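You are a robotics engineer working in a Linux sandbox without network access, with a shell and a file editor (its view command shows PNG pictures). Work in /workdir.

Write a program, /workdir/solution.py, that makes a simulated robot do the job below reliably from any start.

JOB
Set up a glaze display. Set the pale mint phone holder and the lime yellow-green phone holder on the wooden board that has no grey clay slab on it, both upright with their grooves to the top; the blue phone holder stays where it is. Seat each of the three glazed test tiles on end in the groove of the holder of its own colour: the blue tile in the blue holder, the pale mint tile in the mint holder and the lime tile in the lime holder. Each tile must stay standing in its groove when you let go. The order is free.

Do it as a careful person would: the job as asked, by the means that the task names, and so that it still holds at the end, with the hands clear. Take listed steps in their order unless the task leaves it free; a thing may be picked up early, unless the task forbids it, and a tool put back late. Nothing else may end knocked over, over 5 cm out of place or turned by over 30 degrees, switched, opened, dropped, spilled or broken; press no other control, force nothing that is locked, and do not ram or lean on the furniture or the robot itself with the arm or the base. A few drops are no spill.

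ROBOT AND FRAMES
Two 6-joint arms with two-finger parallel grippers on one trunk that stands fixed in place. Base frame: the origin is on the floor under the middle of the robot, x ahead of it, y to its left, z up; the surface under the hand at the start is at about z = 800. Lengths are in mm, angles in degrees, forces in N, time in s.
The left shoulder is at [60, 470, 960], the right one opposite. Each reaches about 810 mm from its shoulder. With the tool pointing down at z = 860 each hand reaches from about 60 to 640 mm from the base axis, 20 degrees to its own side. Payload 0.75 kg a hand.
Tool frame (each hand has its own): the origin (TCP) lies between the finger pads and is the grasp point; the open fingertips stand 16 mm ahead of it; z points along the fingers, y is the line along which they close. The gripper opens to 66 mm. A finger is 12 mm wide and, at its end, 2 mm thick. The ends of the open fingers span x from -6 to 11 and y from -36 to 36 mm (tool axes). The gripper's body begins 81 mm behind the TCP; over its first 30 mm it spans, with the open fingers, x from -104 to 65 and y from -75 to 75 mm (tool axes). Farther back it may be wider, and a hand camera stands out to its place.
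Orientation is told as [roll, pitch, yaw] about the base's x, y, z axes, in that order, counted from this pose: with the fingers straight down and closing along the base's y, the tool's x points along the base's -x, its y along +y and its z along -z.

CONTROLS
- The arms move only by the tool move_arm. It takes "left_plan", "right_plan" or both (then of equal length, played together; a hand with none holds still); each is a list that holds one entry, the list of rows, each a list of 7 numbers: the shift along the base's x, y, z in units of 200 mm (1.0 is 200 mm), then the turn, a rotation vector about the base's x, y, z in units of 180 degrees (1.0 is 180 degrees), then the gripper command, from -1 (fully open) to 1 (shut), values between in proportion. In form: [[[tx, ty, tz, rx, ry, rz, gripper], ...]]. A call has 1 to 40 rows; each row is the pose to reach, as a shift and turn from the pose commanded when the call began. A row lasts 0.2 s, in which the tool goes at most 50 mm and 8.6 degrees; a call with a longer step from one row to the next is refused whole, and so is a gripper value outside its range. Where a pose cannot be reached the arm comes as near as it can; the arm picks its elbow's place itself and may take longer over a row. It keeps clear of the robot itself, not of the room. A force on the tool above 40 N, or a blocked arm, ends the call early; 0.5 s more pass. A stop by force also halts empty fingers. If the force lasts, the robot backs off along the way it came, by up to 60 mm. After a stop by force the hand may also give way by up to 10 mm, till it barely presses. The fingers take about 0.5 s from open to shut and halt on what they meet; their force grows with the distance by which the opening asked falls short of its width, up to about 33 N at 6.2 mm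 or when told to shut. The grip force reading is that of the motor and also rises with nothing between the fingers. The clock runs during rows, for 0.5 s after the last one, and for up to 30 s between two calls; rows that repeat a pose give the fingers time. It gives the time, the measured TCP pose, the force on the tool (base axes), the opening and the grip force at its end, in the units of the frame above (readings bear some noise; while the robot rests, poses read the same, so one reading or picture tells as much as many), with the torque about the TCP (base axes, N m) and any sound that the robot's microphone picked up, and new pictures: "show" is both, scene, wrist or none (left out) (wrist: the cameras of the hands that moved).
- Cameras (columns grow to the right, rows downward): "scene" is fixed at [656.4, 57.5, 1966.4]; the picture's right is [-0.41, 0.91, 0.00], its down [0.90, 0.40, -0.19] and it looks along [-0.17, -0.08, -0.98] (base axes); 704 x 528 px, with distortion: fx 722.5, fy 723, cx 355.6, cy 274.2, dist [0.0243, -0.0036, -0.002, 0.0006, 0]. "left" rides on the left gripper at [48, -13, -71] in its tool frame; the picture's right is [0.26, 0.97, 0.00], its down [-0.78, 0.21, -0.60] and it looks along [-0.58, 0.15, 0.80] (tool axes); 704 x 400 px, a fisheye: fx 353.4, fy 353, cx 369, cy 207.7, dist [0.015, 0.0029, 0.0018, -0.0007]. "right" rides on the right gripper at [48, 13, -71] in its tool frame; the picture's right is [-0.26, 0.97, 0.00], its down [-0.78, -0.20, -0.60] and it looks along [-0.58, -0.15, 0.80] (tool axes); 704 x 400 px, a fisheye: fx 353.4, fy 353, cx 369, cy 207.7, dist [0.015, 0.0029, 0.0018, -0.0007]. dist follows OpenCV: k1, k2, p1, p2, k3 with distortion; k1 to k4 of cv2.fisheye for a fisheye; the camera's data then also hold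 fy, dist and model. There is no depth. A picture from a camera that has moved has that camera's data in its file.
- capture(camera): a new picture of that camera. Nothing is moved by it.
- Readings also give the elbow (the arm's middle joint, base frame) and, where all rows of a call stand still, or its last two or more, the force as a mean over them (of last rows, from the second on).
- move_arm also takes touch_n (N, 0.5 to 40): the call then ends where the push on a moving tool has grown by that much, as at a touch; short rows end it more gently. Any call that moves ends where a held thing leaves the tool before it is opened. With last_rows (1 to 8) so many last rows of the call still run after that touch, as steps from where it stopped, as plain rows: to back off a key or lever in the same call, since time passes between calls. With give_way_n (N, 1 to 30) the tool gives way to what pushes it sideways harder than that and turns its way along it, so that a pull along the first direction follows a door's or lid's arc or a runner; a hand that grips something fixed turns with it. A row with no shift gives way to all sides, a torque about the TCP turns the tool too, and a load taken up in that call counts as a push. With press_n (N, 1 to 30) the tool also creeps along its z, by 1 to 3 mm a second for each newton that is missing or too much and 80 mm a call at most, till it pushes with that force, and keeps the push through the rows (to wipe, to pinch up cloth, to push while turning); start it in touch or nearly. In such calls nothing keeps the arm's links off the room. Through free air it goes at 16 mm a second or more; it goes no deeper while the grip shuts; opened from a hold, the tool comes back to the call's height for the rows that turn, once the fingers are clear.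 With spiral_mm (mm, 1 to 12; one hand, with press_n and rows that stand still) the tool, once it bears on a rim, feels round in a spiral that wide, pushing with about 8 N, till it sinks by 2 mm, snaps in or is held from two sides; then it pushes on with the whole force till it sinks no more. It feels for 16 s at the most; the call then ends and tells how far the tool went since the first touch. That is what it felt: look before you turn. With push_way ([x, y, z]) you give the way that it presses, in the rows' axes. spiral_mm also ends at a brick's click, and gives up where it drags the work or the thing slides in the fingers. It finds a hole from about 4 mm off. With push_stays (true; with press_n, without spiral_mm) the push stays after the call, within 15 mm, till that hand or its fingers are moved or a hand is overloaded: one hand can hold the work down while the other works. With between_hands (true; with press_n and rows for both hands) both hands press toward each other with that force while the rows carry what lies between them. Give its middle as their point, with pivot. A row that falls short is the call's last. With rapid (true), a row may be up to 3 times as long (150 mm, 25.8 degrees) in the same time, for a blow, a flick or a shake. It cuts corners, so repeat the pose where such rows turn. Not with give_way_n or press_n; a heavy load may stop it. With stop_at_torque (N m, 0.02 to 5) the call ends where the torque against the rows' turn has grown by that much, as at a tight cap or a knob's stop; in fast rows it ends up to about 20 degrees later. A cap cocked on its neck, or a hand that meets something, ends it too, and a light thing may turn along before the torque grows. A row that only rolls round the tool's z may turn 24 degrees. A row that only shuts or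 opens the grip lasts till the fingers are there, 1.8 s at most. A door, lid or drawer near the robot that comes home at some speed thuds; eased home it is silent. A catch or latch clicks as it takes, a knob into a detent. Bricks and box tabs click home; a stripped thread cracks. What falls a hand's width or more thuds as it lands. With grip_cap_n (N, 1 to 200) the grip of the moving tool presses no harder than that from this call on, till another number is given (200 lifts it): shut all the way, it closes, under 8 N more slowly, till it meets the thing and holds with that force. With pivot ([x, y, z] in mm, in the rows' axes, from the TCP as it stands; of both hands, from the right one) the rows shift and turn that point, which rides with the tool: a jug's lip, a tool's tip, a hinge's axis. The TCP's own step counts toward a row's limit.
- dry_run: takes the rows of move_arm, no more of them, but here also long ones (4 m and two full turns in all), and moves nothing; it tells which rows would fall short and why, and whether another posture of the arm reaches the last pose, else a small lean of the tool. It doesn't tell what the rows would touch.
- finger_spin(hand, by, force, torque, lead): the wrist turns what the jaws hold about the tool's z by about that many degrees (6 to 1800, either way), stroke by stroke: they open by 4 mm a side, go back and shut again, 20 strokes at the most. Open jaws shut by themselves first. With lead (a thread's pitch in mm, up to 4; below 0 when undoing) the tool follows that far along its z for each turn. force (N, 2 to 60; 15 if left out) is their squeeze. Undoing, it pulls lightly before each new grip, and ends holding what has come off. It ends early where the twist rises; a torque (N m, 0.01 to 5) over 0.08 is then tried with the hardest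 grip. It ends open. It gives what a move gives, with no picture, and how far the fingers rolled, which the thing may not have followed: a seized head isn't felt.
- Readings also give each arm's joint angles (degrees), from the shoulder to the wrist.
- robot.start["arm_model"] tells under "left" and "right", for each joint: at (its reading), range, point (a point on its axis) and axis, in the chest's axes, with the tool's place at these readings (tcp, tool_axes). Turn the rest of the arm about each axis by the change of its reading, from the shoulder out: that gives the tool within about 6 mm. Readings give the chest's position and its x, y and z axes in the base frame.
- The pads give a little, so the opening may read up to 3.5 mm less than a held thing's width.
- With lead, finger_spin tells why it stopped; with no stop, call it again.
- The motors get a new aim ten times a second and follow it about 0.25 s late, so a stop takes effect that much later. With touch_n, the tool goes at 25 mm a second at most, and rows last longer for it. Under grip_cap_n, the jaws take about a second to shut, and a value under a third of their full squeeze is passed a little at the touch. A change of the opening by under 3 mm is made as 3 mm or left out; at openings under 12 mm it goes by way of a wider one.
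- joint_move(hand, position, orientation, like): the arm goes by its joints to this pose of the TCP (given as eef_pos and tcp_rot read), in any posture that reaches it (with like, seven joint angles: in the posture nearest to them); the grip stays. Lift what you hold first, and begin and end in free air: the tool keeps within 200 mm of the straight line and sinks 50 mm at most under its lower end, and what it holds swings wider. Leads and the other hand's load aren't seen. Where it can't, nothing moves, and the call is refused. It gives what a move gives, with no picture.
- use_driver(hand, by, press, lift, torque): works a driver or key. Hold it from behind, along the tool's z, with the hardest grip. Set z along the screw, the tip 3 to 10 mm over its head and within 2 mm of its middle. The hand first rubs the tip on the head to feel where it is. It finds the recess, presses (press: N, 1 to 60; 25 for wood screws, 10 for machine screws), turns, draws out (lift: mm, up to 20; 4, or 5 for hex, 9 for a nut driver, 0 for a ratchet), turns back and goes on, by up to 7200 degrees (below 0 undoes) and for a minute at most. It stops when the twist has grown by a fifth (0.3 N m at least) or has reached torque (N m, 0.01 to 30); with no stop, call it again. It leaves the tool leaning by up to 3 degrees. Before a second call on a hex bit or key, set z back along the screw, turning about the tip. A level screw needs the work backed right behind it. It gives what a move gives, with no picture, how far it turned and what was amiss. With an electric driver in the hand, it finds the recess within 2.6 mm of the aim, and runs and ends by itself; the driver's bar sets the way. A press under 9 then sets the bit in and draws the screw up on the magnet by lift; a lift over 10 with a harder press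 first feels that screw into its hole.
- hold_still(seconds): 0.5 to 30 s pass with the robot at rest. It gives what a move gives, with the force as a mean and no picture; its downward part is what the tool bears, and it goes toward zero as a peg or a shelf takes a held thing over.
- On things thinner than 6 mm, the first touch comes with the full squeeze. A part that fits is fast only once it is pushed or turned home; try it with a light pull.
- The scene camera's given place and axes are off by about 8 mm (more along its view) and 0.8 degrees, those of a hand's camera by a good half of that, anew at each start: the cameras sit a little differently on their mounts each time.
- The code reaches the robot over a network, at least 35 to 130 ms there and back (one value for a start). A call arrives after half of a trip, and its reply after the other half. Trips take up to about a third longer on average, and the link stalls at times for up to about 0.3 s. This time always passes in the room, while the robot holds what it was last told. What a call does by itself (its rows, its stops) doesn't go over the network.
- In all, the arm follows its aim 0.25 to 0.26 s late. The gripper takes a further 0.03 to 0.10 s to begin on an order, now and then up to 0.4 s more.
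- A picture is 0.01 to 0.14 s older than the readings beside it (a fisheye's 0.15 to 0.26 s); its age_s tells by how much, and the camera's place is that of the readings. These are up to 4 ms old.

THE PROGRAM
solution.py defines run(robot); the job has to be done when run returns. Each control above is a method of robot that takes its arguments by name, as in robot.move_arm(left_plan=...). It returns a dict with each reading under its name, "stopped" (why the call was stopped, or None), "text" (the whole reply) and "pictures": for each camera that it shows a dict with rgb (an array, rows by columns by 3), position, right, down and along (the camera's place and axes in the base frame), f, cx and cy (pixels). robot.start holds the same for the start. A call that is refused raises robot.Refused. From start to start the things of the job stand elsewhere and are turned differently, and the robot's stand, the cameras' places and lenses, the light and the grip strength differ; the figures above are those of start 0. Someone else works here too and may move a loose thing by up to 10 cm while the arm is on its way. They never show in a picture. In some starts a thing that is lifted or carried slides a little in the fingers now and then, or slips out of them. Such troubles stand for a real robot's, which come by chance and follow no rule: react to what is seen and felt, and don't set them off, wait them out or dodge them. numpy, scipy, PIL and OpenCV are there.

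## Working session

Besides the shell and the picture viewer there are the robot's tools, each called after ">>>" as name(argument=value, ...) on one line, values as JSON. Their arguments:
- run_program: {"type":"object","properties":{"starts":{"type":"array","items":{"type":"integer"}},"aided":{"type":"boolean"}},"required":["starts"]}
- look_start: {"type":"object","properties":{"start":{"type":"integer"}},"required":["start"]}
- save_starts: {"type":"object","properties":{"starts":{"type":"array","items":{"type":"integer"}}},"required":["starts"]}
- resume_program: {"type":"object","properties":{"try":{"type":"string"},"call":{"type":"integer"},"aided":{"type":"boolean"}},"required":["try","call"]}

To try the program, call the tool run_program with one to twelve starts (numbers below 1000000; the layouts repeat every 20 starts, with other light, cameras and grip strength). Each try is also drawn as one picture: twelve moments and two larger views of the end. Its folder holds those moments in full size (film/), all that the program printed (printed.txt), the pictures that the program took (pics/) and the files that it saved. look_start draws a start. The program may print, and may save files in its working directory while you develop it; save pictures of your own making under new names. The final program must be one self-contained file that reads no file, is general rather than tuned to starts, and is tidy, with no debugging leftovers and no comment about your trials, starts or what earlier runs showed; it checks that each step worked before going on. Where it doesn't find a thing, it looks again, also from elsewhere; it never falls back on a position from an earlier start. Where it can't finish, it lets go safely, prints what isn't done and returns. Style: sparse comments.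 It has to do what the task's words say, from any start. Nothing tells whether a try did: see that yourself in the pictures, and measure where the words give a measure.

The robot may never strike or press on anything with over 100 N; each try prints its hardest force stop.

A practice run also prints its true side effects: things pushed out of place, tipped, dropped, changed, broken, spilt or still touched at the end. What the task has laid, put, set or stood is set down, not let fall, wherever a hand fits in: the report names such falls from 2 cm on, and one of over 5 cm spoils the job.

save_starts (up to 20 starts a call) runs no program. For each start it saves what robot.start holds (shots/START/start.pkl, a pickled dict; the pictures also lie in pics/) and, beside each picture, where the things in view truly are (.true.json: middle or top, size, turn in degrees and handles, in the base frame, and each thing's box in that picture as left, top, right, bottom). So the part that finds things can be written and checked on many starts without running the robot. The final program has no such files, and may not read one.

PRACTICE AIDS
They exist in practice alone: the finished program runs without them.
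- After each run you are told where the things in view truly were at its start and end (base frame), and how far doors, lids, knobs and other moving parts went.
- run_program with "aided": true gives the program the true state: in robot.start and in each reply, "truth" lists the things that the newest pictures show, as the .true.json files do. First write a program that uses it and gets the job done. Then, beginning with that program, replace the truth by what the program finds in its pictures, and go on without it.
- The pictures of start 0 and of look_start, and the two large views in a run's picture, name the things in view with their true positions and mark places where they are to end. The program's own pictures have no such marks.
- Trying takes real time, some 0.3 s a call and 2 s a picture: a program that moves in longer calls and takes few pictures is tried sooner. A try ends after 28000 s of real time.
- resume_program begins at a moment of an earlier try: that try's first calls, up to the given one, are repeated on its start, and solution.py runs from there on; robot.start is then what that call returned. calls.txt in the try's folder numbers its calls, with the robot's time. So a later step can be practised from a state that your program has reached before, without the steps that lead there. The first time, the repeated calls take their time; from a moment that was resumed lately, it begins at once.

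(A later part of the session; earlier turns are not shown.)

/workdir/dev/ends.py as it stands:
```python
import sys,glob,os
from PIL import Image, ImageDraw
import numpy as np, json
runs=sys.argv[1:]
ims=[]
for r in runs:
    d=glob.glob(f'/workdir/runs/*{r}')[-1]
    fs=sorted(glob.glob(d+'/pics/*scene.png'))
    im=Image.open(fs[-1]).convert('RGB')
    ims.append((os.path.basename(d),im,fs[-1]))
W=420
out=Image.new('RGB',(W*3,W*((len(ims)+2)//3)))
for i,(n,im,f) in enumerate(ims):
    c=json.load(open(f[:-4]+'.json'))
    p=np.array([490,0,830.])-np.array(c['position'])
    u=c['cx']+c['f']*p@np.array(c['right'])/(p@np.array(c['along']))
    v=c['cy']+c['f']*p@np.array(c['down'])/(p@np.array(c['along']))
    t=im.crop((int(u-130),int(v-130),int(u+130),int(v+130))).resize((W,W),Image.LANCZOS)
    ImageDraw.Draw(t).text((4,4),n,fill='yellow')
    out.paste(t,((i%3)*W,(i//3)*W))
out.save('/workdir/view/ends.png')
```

>>> run_program(starts=[216,217,218,219,220,221,222,223,224,225])

```text
start 216: the program ran to its end; ended at 434 s after 203 calls; force stops 0; side effects: none; picture: runs/032_start216/film.png
truly, at the start (base frame, mm): mint phone holder middle [540.0, 218.0, 820.0], turned 70.0 degrees; ware board top [500.0, 0.0, 812.0], turned -90.0 degrees; lime green phone holder middle [552.0, -315.0, 820.0], turned 12.0 degrees; blue test tile middle [332.0, 58.0, 803.0], turned 8.0 degrees; blue phone holder groove top [500.0, 0.0, 817.0], turned -90.0 degrees; mint test tile middle [393.0, 279.0, 803.0], turned 103.0 degrees; mint phone holder groove top [543.0, 226.0, 806.0], turned 70.0 degrees; lime test tile middle [320.0, -258.0, 803.0], turned 152.0 degrees; lime green phone holder groove top [559.0, -313.0, 805.0], turned 12.0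 degrees; blue phone holder middle [500.0, 5.0, 830.0], turned -90.0 degrees; ware board middle [500.0, 0.0, 806.0], turned -90.0 degrees
truly, at the end (base frame, mm): mint phone holder middle [445.0, 95.0, 832.0], turned -180.0 degrees; ware board top [500.0, 0.0, 812.0], turned -90.0 degrees; lime green phone holder middle [447.0, -95.0, 832.0], turned -179.0 degrees; blue test tile middle [501.0, 5.0, 855.0], turned 80.0 degrees; blue phone holder groove top [500.0, 1.0, 817.0], turned -89.0 degrees; mint test tile middle [438.0, 93.0, 856.0], turned -1.0 degrees; mint phone holder groove top [437.0, 95.0, 818.0], turned -180.0 degrees; lime test tile middle [444.0, -91.0, 855.0], turned 103.0 degrees; lime green phone holder groove top [440.0, -95.0, 817.0], turned -179.0 degrees; needle tool middle [400.0, 784.0, 805.0], turned -90.0 degrees; bisque phone holder middle [550.0, -499.0, 818.0], turned -10.0 degrees; clay slab middle [570.0, 530.0, 815.0]; kiln power switch middle [567.0, -895.0, 961.0], turned to -12.0 degrees (shut -12.0, open 12.0); slab board middle [615.0, 530.0, 806.0], turned -90.0 degrees; phone charging pad middle [630.0, -665.0, 805.0], turned -90.0 degrees; slab guide stick middle [680.0, 522.0, 815.0], turned -90.0 degrees
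truly, parts that move: banding wheel turns from 0 (shut) to 360 (open) degrees: 0 at the start, 0 to 0 on the way, 0 at the end; kiln door latch turns from 0 (shut) to 90 (open) degrees: -0 at the start, -0 to -0 on the way, -0 at the end; kiln power switch turns from -12 (shut) to 12 (open) degrees: -12 at the start, -12 to -12 on the way, -12 at the end
The display is set up.

start 217: the program ran to its end; ended at 535 s after 260 calls; force stops 0; side effects: none; picture: runs/032_start217/film.png
truly, at the start (base frame, mm): mint phone holder middle [579.0, 329.0, 820.0], turned 39.0 degrees; ware board top [500.0, 50.0, 812.0], turned -90.0 degrees; lime green phone holder middle [529.0, -320.0, 820.0], turned -17.0 degrees; blue test tile middle [295.0, 92.0, 803.0], turned -172.0 degrees; blue phone holder groove top [500.0, 50.0, 817.0], turned -90.0 degrees; mint test tile middle [407.0, 304.0, 803.0], turned -167.0 degrees; mint phone holder groove top [585.0, 334.0, 806.0], turned 39.0 degrees; lime test tile middle [268.0, -193.0, 803.0], turned -152.0 degrees; lime green phone holder groove top [536.0, -322.0, 805.0], turned -17.0 degrees; blue phone holder middle [500.0, 55.0, 830.0], turned -90.0 degrees; ware board middle [500.0, 50.0, 806.0], turned -90.0 degrees; needle tool middle [400.0, 834.0, 805.0], turned -90.0 degrees; clay lump middle [587.0, 848.0, 821.0]; clay slab middle [570.0, 580.0, 815.0]; banding wheel middle [690.0, -270.0, 854.0], turned to 0.0 degrees (shut 0.0, open 360.0); banding wheel base middle [690.0, -270.0, 820.0], turned -90.0 degrees
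truly, at the end (base frame, mm): mint phone holder middle [444.0, 148.0, 832.0], turned -180.0 degrees; ware board top [500.0, 50.0, 812.0], turned -90.0 degrees; lime green phone holder middle [445.0, -45.0, 832.0], turned 180.0 degrees; blue test tile middle [501.0, 54.0, 855.0], turned -100.0 degrees; blue phone holder groove top [500.0, 50.0, 817.0], turned -90.0 degrees; mint test tile middle [439.0, 148.0, 856.0], turned 23.0 degrees; mint phone holder groove top [436.0, 148.0, 818.0], turned -180.0 degrees; lime test tile middle [444.0, -43.0, 855.0], turned -111.0 degrees; lime green phone holder groove top [439.0, -45.0, 817.0], turned 180.0 degrees; needle tool middle [400.0, 834.0, 805.0], turned -90.0 degrees; clay slab middle [570.0, 580.0, 815.0]; kiln power switch middle [567.0, -845.0, 961.0], turned to -12.0 degrees (shut -12.0, open 12.0); bisque phone holder middle [550.0, -449.0, 818.0], turned -10.0 degrees; slab board middle [615.0, 580.0, 806.0], turned -90.0 degrees; phone charging pad middle [630.0, -615.0, 805.0], turned -90.0 degrees; clay lump middle [587.0, 848.0, 821.0]
truly, parts that move: banding wheel turns from 0 (shut) to 360 (open) degrees: 0 at the start, 0 to 0 on the way, 0 at the end; kiln power switch turns from -12 (shut) to 12 (open) degrees: -12 at the start, -12 to -12 on the way, -12 at the end
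the blue tile is not where it was
The display is set up.

start 218: the program ran to its end; ended at 402 s after 196 calls; force stops 0; side effects: none; picture: runs/032_start218/film.png
truly, at the start (base frame, mm): mint phone holder middle [623.0, 272.0, 820.0], turned 122.0 degrees; ware board top [500.0, 0.0, 812.0], turned -90.0 degrees; lime green phone holder middle [525.0, -325.0, 820.0], turned 47.0 degrees; blue test tile middle [300.0, -18.0, 803.0], turned 87.0 degrees; blue phone holder groove top [500.0, 0.0, 817.0], turned -90.0 degrees; mint test tile middle [408.0, 290.0, 803.0], turned -147.0 degrees; mint phone holder groove top [619.0, 279.0, 806.0], turned 122.0 degrees; lime test tile middle [350.0, -205.0, 803.0], turned -36.0 degrees; lime green phone holder groove top [530.0, -320.0, 805.0], turned 47.0 degrees; needle tool middle [400.0, 784.0, 805.0], turned -90.0 degrees; blue phone holder middle [500.0, 5.0, 830.0], turned -90.0 degrees; ware board middle [500.0, 0.0, 806.0], turned -90.0 degrees; clay lump middle [587.0, 798.0, 821.0]; banding wheel middle [690.0, -320.0, 854.0], turned to 0.0 degrees (shut 0.0, open 360.0); clay slab middle [570.0, 530.0, 815.0]; banding wheel base middle [690.0, -320.0, 820.0], turned -90.0 degrees
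truly, at the end (base frame, mm): mint phone holder middle [446.0, 96.0, 832.0], turned 90.0 degrees; ware board top [500.0, 0.0, 812.0], turned -90.0 degrees; lime green phone holder middle [446.0, -95.0, 832.0], turned -180.0 degrees; blue test tile middle [501.0, 4.0, 855.0], turned 80.0 degrees; blue phone holder groove top [500.0, 0.0, 817.0], turned -90.0 degrees; mint test tile middle [448.0, 102.0, 856.0], turned -131.0 degrees; mint phone holder groove top [446.0, 104.0, 818.0], turned 90.0 degrees; lime test tile middle [442.0, -92.0, 855.0], turned -58.0 degrees; lime green phone holder groove top [439.0, -95.0, 817.0], turned -180.0 degrees; needle tool middle [400.0, 784.0, 805.0], turned -90.0 degrees; bisque phone holder middle [550.0, -499.0, 818.0], turned -10.0 degrees; clay slab middle [570.0, 530.0, 815.0]; kiln power switch middle [567.0, -895.0, 961.0], turned to -12.0 degrees (shut -12.0, open 12.0); clay lump middle [587.0, 798.0, 821.0]; phone charging pad middle [630.0, -665.0, 805.0], turned -90.0 degrees; slab board middle [615.0, 530.0, 806.0], turned -90.0 degrees
truly, parts that move: banding wheel turns from 0 (shut) to 360 (open) degrees: 0 at the start, 0 to 0 on the way, 0 at the end; kiln power switch turns from -12 (shut) to 12 (open) degrees: -12 at the start, -12 to -12 on the way, -12 at the end; kiln door latch turns from 0 (shut) to 90 (open) degrees: -0 at the start, -0 to -0 on the way, -0 at the end
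The display is set up.

start 219: the program ran to its end; ended at 492 s after 243 calls; force stops 0; side effects: none; picture: runs/032_start219/film.png
truly, at the start (base frame, mm): mint phone holder middle [587.0, 279.0, 820.0], turned -79.0 degrees; ware board top [550.0, 0.0, 812.0], turned -90.0 degrees; lime green phone holder middle [586.0, -254.0, 820.0], turned -104.0 degrees; blue test tile middle [313.0, 22.0, 803.0], turned 107.0 degrees; blue phone holder groove top [550.0, 0.0, 817.0], turned -90.0 degrees; mint test tile middle [392.0, 120.0, 803.0], turned -93.0 degrees; mint phone holder groove top [589.0, 271.0, 806.0], turned -79.0 degrees; lime test tile middle [492.0, -356.0, 803.0], turned -147.0 degrees; lime green phone holder groove top [584.0, -261.0, 805.0], turned -104.0 degrees; needle tool middle [450.0, 784.0, 805.0], turned -90.0 degrees; clay lump middle [637.0, 798.0, 821.0]; clay slab middle [620.0, 530.0, 815.0]; blue phone holder middle [550.0, 5.0, 830.0], turned -90.0 degrees; ware board middle [550.0, 0.0, 806.0], turned -90.0 degrees; slab board middle [665.0, 530.0, 806.0], turned -90.0 degrees
truly, at the end (base frame, mm): mint phone holder middle [495.0, 97.0, 832.0], turned -180.0 degrees; ware board top [550.0, 0.0, 812.0], turned -90.0 degrees; lime green phone holder middle [495.0, -94.0, 832.0], turned -90.0 degrees; blue test tile middle [550.0, 6.0, 855.0], turned 79.0 degrees; blue phone holder groove top [550.0, 2.0, 817.0], turned -90.0 degrees; mint test tile middle [491.0, 96.0, 856.0], turned -161.0 degrees; mint phone holder groove top [487.0, 97.0, 818.0], turned -180.0 degrees; lime test tile middle [497.0, -97.0, 855.0], turned 133.0 degrees; bisque phone holder middle [600.0, -499.0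, 818.0], turned -10.0 degrees; clay slab middle [620.0, 530.0, 815.0]; kiln power switch middle [617.0, -895.0, 961.0], turned to -12.0 degrees (shut -12.0, open 12.0); phone charging pad middle [680.0, -665.0, 805.0], turned -90.0 degrees; slab board middle [665.0, 530.0, 806.0], turned -90.0 degrees
truly, parts that move: banding wheel turns from 0 (shut) to 360 (open) degrees: 0 at the start, 0 to 0 on the way, 0 at the end; kiln power switch turns from -12 (shut) to 12 (open) degrees: -12 at the start, -12 to -12 on the way, -12 at the end; kiln door latch turns from 0 (shut) to 90 (open) degrees: -0 at the start, -0 to -0 on the way, -0 at the end
The display is set up.

start 220: the program ran to its end; ended at 507 s after 257 calls; force stops 0; side effects: none; picture: runs/032_start220/film.png
truly, at the start (base frame, mm): mint phone holder middle [634.0, 205.0, 820.0], turned -51.0 degrees; ware board top [500.0, -50.0, 812.0], turned -90.0 degrees; lime green phone holder middle [551.0, -261.0, 820.0], turned 106.0 degrees; blue test tile middle [260.0, -51.0, 803.0], turned 119.0 degrees; blue phone holder groove top [500.0, -50.0, 817.0], turned -90.0 degrees; mint test tile middle [304.0, 70.0, 803.0], turned 67.0 degrees; mint phone holder groove top [639.0, 199.0, 806.0], turned -51.0 degrees; lime test tile middle [463.0, -389.0, 803.0], turned -171.0 degrees; lime green phone holder groove top [549.0, -254.0, 805.0], turned 106.0 degrees; needle tool middle [400.0, 734.0, 805.0], turned -90.0 degrees; clay lump middle [587.0, 748.0, 821.0]; clay slab middle [570.0, 480.0, 815.0]; slab board middle [615.0, 480.0, 806.0], turned -90.0 degrees; blue phone holder middle [500.0, -45.0, 830.0], turned -90.0 degrees; wooden pottery rib middle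 [681.0, 829.0, 802.0], turned -15.0 degrees; ware board middle [500.0, -50.0, 806.0], turned -90.0 degrees
truly, at the end (base frame, mm): mint phone holder middle [447.0, 49.0, 832.0], turned -179.0 degrees; ware board top [500.0, -50.0, 812.0], turned -90.0 degrees; lime green phone holder middle [443.0, -149.0, 832.0], turned -180.0 degrees; blue test tile middle [502.0, -47.0, 855.0], turned 80.0 degrees; blue phone holder groove top [500.0, -50.0, 817.0], turned -90.0 degrees; mint test tile middle [443.0, 46.0, 856.0], turned 0.0 degrees; mint phone holder groove top [439.0, 49.0, 818.0], turned -179.0 degrees; lime test tile middle [440.0, -147.0, 855.0], turned 111.0 degrees; bisque phone holder middle [550.0, -549.0, 818.0], turned -10.0 degrees; clay slab middle [570.0, 480.0, 815.0]; phone charging pad middle [630.0, -715.0, 805.0], turned -90.0 degrees; slab board middle [615.0, 480.0, 806.0], turned -90.0 degrees; kiln power switch middle [567.0, -945.0, 961.0], turned to -12.0 degrees (shut -12.0, open 12.0); damp clay phone holder middle [689.0, -551.0, 819.0], turned 10.0 degrees
truly, parts that move: kiln power switch turns from -12 (shut) to 12 (open) degrees: -12 at the start, -12 to -12 on the way, -12 at the end; banding wheel turns from 0 (shut) to 360 (open) degrees: 0 at the start, 0 to 0 on the way, 0 at the end; phone side button slides from 0 (shut) to 1 (open) mm: -0 at the start, -0 to -0 on the way, -0 at the end; kiln door latch turns from 0 (shut) to 90 (open) degrees: -0 at the start, -0 to -0 on the way, -0 at the end
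The display is set up.

start 221: the program ran to its end; ended at 414 s after 202 calls; force stops 0; side effects: none; picture: runs/032_start221/film.png
truly, at the start (base frame, mm): mint phone holder middle [606.0, 252.0, 820.0], turned 103.0 degrees; ware board top [500.0, 0.0, 812.0], turned -90.0 degrees; lime green phone holder middle [525.0, -280.0, 820.0], turned 92.0 degrees; blue test tile middle [328.0, -46.0, 803.0], turned 7.0 degrees; blue phone holder groove top [500.0, 0.0, 817.0], turned -90.0 degrees; mint test tile middle [411.0, 238.0, 803.0], turned -92.0 degrees; mint phone holder groove top [604.0, 260.0, 806.0], turned 103.0 degrees; lime test tile middle [265.0, -241.0, 803.0], turned 83.0 degrees; lime green phone holder groove top [525.0, -273.0, 805.0], turned 92.0 degrees; needle tool middle [400.0, 784.0, 805.0], turned -90.0 degrees; clay lump middle [587.0, 798.0, 821.0]; clay slab middle [570.0, 530.0, 815.0]; blue phone holder middle [500.0, 5.0, 830.0], turned -90.0 degrees; ware board middle [500.0, 0.0, 806.0], turned -90.0 degrees; slab board middle [615.0, 530.0, 806.0], turned -90.0 degrees; slab guide stick middle [680.0, 522.0, 815.0], turned -90.0 degrees
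truly, at the end (base frame, mm): mint phone holder middle [446.0, 96.0, 832.0], turned 90.0 degrees; ware board top [500.0, 0.0, 812.0], turned -90.0 degrees; lime green phone holder middle [443.0, -99.0, 832.0], turned 180.0 degrees; blue test tile middle [500.0, 3.0, 855.0], turned 79.0 degrees; blue phone holder groove top [500.0, 0.0, 817.0], turned -90.0 degrees; mint test tile middle [448.0, 100.0, 856.0], turned 53.0 degrees; mint phone holder groove top [446.0, 104.0, 818.0], turned 90.0 degrees; lime test tile middle [440.0, -98.0, 855.0], turned 114.0 degrees; bisque phone holder middle [550.0, -499.0, 818.0], turned -10.0 degrees; clay slab middle [570.0, 530.0, 815.0]; kiln power switch middle [567.0, -895.0, 961.0], turned to -12.0 degrees (shut -12.0, open 12.0); slab board middle [615.0, 530.0, 806.0], turned -90.0 degrees; phone charging pad middle [630.0, -665.0, 805.0], turned -90.0 degrees; kiln door latch middle [608.0, -841.0, 1198.0], turned to -0.0 degrees (shut 0.0, open 90.0); slab guide stick middle [680.0, 522.0, 815.0], turned -90.0 degrees
truly, parts that move: banding wheel turns from 0 (shut) to 360 (open) degrees: 0 at the start, 0 to 0 on the way, 0 at the end; kiln door latch turns from 0 (shut) to 90 (open) degrees: -0 at the start, -0 to -0 on the way, -0 at the end; kiln power switch turns from -12 (shut) to 12 (open) degrees: -12 at the start, -12 to -12 on the way, -12 at the end
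The display is set up.

start 222: the program ran to its end; ended at 536 s after 262 calls; force stops 0; side effects: none; picture: runs/032_start222/film.png
truly, at the start (base frame, mm): mint phone holder middle [579.0, 225.0, 820.0], turned -84.0 degrees; ware board top [500.0, 0.0, 812.0], turned -90.0 degrees; lime green phone holder middle [526.0, -364.0, 820.0], turned -146.0 degrees; blue test tile middle [298.0, -98.0, 803.0], turned -179.0 degrees; blue phone holder groove top [500.0, 0.0, 817.0], turned -90.0 degrees; mint test tile middle [299.0, 122.0, 803.0], turned 94.0 degrees; mint phone holder groove top [580.0, 217.0, 806.0], turned -84.0 degrees; lime test tile middle [260.0, -316.0, 803.0], turned -92.0 degrees; lime green phone holder groove top [520.0, -368.0, 805.0], turned -146.0 degrees; needle tool middle [400.0, 784.0, 805.0], turned -90.0 degrees; clay lump middle [587.0, 798.0, 821.0]; clay slab middle [570.0, 530.0, 815.0]; slab board middle [615.0, 530.0, 806.0], turned -90.0 degrees; blue phone holder middle [500.0, 5.0, 830.0], turned -90.0 degrees; ware board middle [500.0, 0.0, 806.0], turned -90.0 degrees; slab guide stick middle [680.0, 522.0, 815.0], turned -90.0 degrees
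truly, at the end (base frame, mm): mint phone holder middle [445.0, 96.0, 832.0], turned -180.0 degrees; ware board top [500.0, 0.0, 812.0], turned -90.0 degrees; lime green phone holder middle [446.0, -95.0, 832.0], turned -90.0 degrees; blue test tile middle [502.0, 4.0, 855.0], turned 92.0 degrees; blue phone holder groove top [500.0, 0.0, 817.0], turned -90.0 degrees; mint test tile middle [441.0, 95.0, 856.0], turned 10.0 degrees; mint phone holder groove top [437.0, 97.0, 818.0], turned -180.0 degrees; lime test tile middle [447.0, -98.0, 855.0], turned -48.0 degrees; bisque phone holder middle [550.0, -499.0, 818.0], turned -10.0 degrees; clay slab middle [570.0, 530.0, 815.0]; kiln power switch middle [567.0, -895.0, 961.0], turned to -12.0 degrees (shut -12.0, open 12.0); slab board middle [615.0, 530.0, 806.0], turned -90.0 degrees; phone charging pad middle [630.0, -665.0, 805.0], turned -90.0 degrees; slab guide stick middle [680.0, 522.0, 815.0], turned -90.0 degrees
truly, parts that move: kiln door latch turns from 0 (shut) to 90 (open) degrees: -0 at the start, -0 to -0 on the way, -0 at the end; banding wheel turns from 0 (shut) to 360 (open) degrees: 0 at the start, 0 to 0 on the way, 0 at the end; kiln power switch turns from -12 (shut) to 12 (open) degrees: -12 at the start, -12 to -12 on the way, -12 at the end
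the blue tile is not where it should be
The display is set up.

start 223: the program ran to its end; ended at 455 s after 227 calls; force stops 0; side effects: none; picture: runs/032_start223/film.png
truly, at the start (base frame, mm): mint phone holder middle [529.0, 212.0, 820.0], turned 99.0 degrees; ware board top [500.0, 0.0, 812.0], turned -90.0 degrees; lime green phone holder middle [559.0, -253.0, 820.0], turned -93.0 degrees; blue test tile middle [332.0, -65.0, 803.0], turned 137.0 degrees; blue phone holder groove top [500.0, 0.0, 817.0], turned -90.0 degrees; mint test tile middle [363.0, 258.0, 803.0], turned 124.0 degrees; mint phone holder groove top [528.0, 220.0, 806.0], turned 99.0 degrees; lime test tile middle [422.0, -337.0, 803.0], turned -16.0 degrees; lime green phone holder groove top [559.0, -260.0, 805.0], turned -93.0 degrees; needle tool middle [400.0, 784.0, 805.0], turned -90.0 degrees; clay lump middle [587.0, 798.0, 821.0]; blue phone holder middle [500.0, 5.0, 830.0], turned -90.0 degrees; ware board middle [500.0, 0.0, 806.0], turned -90.0 degrees; clay slab middle [570.0, 530.0, 815.0]; wooden pottery rib middle [681.0, 879.0, 802.0], turned -15.0 degrees; slab board middle [615.0, 530.0, 806.0], turned -90.0 degrees
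truly, at the end (base frame, mm): mint phone holder middle [440.0, 97.0, 832.0], turned 180.0 degrees; lime green phone holder middle [447.0, -94.0, 832.0], turned -178.0 degrees; blue test tile middle [502.0, 4.0, 855.0], turned -100.0 degrees; mint test tile middle [436.0, 97.0, 856.0], turned 21.0 degrees; mint phone holder groove top [432.0, 97.0, 818.0], turned 180.0 degrees; lime test tile middle [445.0, -95.0, 855.0], turned -90.0 degrees; lime green phone holder groove top [440.0, -95.0, 817.0], turned -178.0 degrees; bisque phone holder middle [550.0, -499.0, 818.0], turned -10.0 degrees; clay slab middle [570.0, 530.0, 815.0]; kiln power switch middle [567.0, -895.0, 961.0], turned to -12.0 degrees (shut -12.0, open 12.0); phone charging pad middle [630.0, -665.0, 805.0], turned -90.0 degrees; slab board middle [615.0, 530.0, 806.0], turned -90.0 degrees; slab guide stick middle [680.0, 522.0, 815.0], turned -90.0 degrees
truly, parts that move: kiln power switch turns from -12 (shut) to 12 (open) degrees: -12 at the start, -12 to -12 on the way, -12 at the end; banding wheel turns from 0 (shut) to 360 (open) degrees: 0 at the start, 0 to 0 on the way, 0 at the end; kiln door latch turns from 0 (shut) to 90 (open) degrees: -0 at the start, -0 to -0 on the way, -0 at the end
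The display is set up.

start 224: the program ran to its end; ended at 486 s after 247 calls; force stops 0; side effects: none; picture: runs/032_start224/film.png
truly, at the start (base frame, mm): mint phone holder middle [619.0, 225.0, 820.0], turned 97.0 degrees; ware board top [550.0, 0.0, 812.0], turned -90.0 degrees; lime green phone holder middle [604.0, -281.0, 820.0], turned 159.0 degrees; blue test tile middle [317.0, 0.0, 803.0], turned 77.0 degrees; blue phone holder groove top [550.0, 0.0, 817.0], turned -90.0 degrees; mint test tile middle [494.0, 346.0, 803.0], turned 10.0 degrees; mint phone holder groove top [618.0, 233.0, 806.0], turned 97.0 degrees; lime test tile middle [346.0, -354.0, 803.0], turned -146.0 degrees; lime green phone holder groove top [598.0, -278.0, 805.0], turned 159.0 degrees; needle tool middle [450.0, 784.0, 805.0], turned -90.0 degrees; clay lump middle [637.0, 798.0, 821.0]; clay slab middle [620.0, 530.0, 815.0]; blue phone holder middle [550.0, 5.0, 830.0], turned -90.0 degrees; slab board middle [665.0, 530.0, 806.0], turned -90.0 degrees; ware board middle [550.0, 0.0, 806.0], turned -90.0 degrees
truly, at the end (base frame, mm): mint phone holder middle [496.0, 91.0, 832.0], turned 90.0 degrees; ware board top [550.0, 0.0, 812.0], turned -90.0 degrees; lime green phone holder middle [496.0, -95.0, 832.0], turned 179.0 degrees; blue test tile middle [553.0, 4.0, 855.0], turned 81.0 degrees; blue phone holder groove top [550.0, 0.0, 817.0], turned -90.0 degrees; mint test tile middle [498.0, 96.0, 856.0], turned 51.0 degrees; mint phone holder groove top [496.0, 99.0, 818.0], turned 90.0 degrees; lime test tile middle [492.0, -94.0, 855.0], turned 152.0 degrees; lime green phone holder groove top [489.0, -95.0, 817.0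], turned 179.0 degrees; needle tool middle [450.0, 784.0, 805.0], turned -90.0 degrees; bisque phone holder middle [600.0, -499.0, 818.0], turned -10.0 degrees; clay slab middle [620.0, 530.0, 815.0]; kiln power switch middle [617.0, -895.0, 961.0], turned to -12.0 degrees (shut -12.0, open 12.0); clay lump middle [637.0, 798.0, 821.0]; phone charging pad middle [680.0, -665.0, 805.0], turned -90.0 degrees; slab board middle [665.0, 530.0, 806.0], turned -90.0 degrees
truly, parts that move: banding wheel turns from 0 (shut) to 360 (open) degrees: 0 at the start, 0 to 0 on the way, 0 at the end; kiln power switch turns from -12 (shut) to 12 (open) degrees: -12 at the start, -12 to -12 on the way, -12 at the end
The display is set up.

start 225: the program ran to its end; ended at 479 s after 236 calls; force stops 0; side effects: none; picture: runs/032_start225/film.png
truly, at the start (base frame, mm): mint phone holder middle [605.0, 330.0, 820.0], turned -114.0 degrees; ware board top [550.0, 50.0, 812.0], turned -90.0 degrees; lime green phone holder middle [589.0, -292.0, 820.0], turned -98.0 degrees; blue test tile middle [331.0, 1.0, 803.0], turned -53.0 degrees; blue phone holder groove top [550.0, 50.0, 817.0], turned -90.0 degrees; mint test tile middle [450.0, 281.0, 803.0], turned 83.0 degrees; mint phone holder groove top [602.0, 322.0, 806.0], turned -114.0 degrees; lime test tile middle [435.0, -334.0, 803.0], turned -102.0 degrees; lime green phone holder groove top [588.0, -299.0, 805.0], turned -98.0 degrees; blue phone holder middle [550.0, 55.0, 830.0], turned -90.0 degrees; needle tool middle [450.0, 834.0, 805.0], turned -90.0 degrees; ware board middle [550.0, 50.0, 806.0], turned -90.0 degrees; clay slab middle [620.0, 580.0, 815.0]; clay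 lump middle [637.0, 848.0, 821.0]
truly, at the end (base frame, mm): mint phone holder middle [494.0, 149.0, 832.0], turned 179.0 degrees; ware board top [550.0, 50.0, 812.0], turned -90.0 degrees; lime green phone holder middle [495.0, -45.0, 832.0], turned -90.0 degrees; blue test tile middle [553.0, 46.0, 855.0], turned 84.0 degrees; blue phone holder groove top [550.0, 49.0, 817.0], turned -90.0 degrees; mint test tile middle [490.0, 147.0, 856.0], turned 178.0 degrees; mint phone holder groove top [486.0, 149.0, 818.0], turned 179.0 degrees; lime test tile middle [496.0, -48.0, 855.0], turned 134.0 degrees; lime green phone holder groove top [495.0, -52.0, 817.0], turned -90.0 degrees; needle tool middle [450.0, 834.0, 805.0], turned -90.0 degrees; clay slab middle [620.0, 580.0, 815.0]; kiln power switch middle [617.0, -845.0, 961.0], turned to -12.0 degrees (shut -12.0, open 12.0); bisque phone holder middle [600.0, -449.0, 818.0], turned -10.0 degrees; slab board middle [665.0, 580.0, 806.0], turned -90.0 degrees; phone charging pad middle [680.0, -615.0, 805.0], turned -90.0 degrees; clay lump middle [637.0, 848.0, 821.0]
truly, parts that move: kiln power switch turns from -12 (shut) to 12 (open) degrees: -12 at the start, -12 to -12 on the way, -12 at the end; banding wheel turns from 0 (shut) to 360 (open) degrees: 0 at the start, 0 to 0 on the way, 0 at the end; kiln door latch turns from 0 (shut) to 90 (open) degrees: -0 at the start, -0 to -0 on the way, -0 at the end
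the mint tile is not where it should be
The display is set up.
```

```bash
cd /workdir && sed -i 's/W\*3,W\*((len(ims)+2)\/\/3)/W*4,W*((len(ims)+3)\/\/4)/; s/(i%3)\*W,(i\/\/3)\*W/(i%4)*W,(i\/\/4)*W/; s/^W=420/W=360/' dev/ends.py && python dev/ends.py start216 start217 start218 start219 start220 start221 start222 start223 start224 start225; cmp solution.py runs/032_start225/solution.py && echo same
```

```text
same
```

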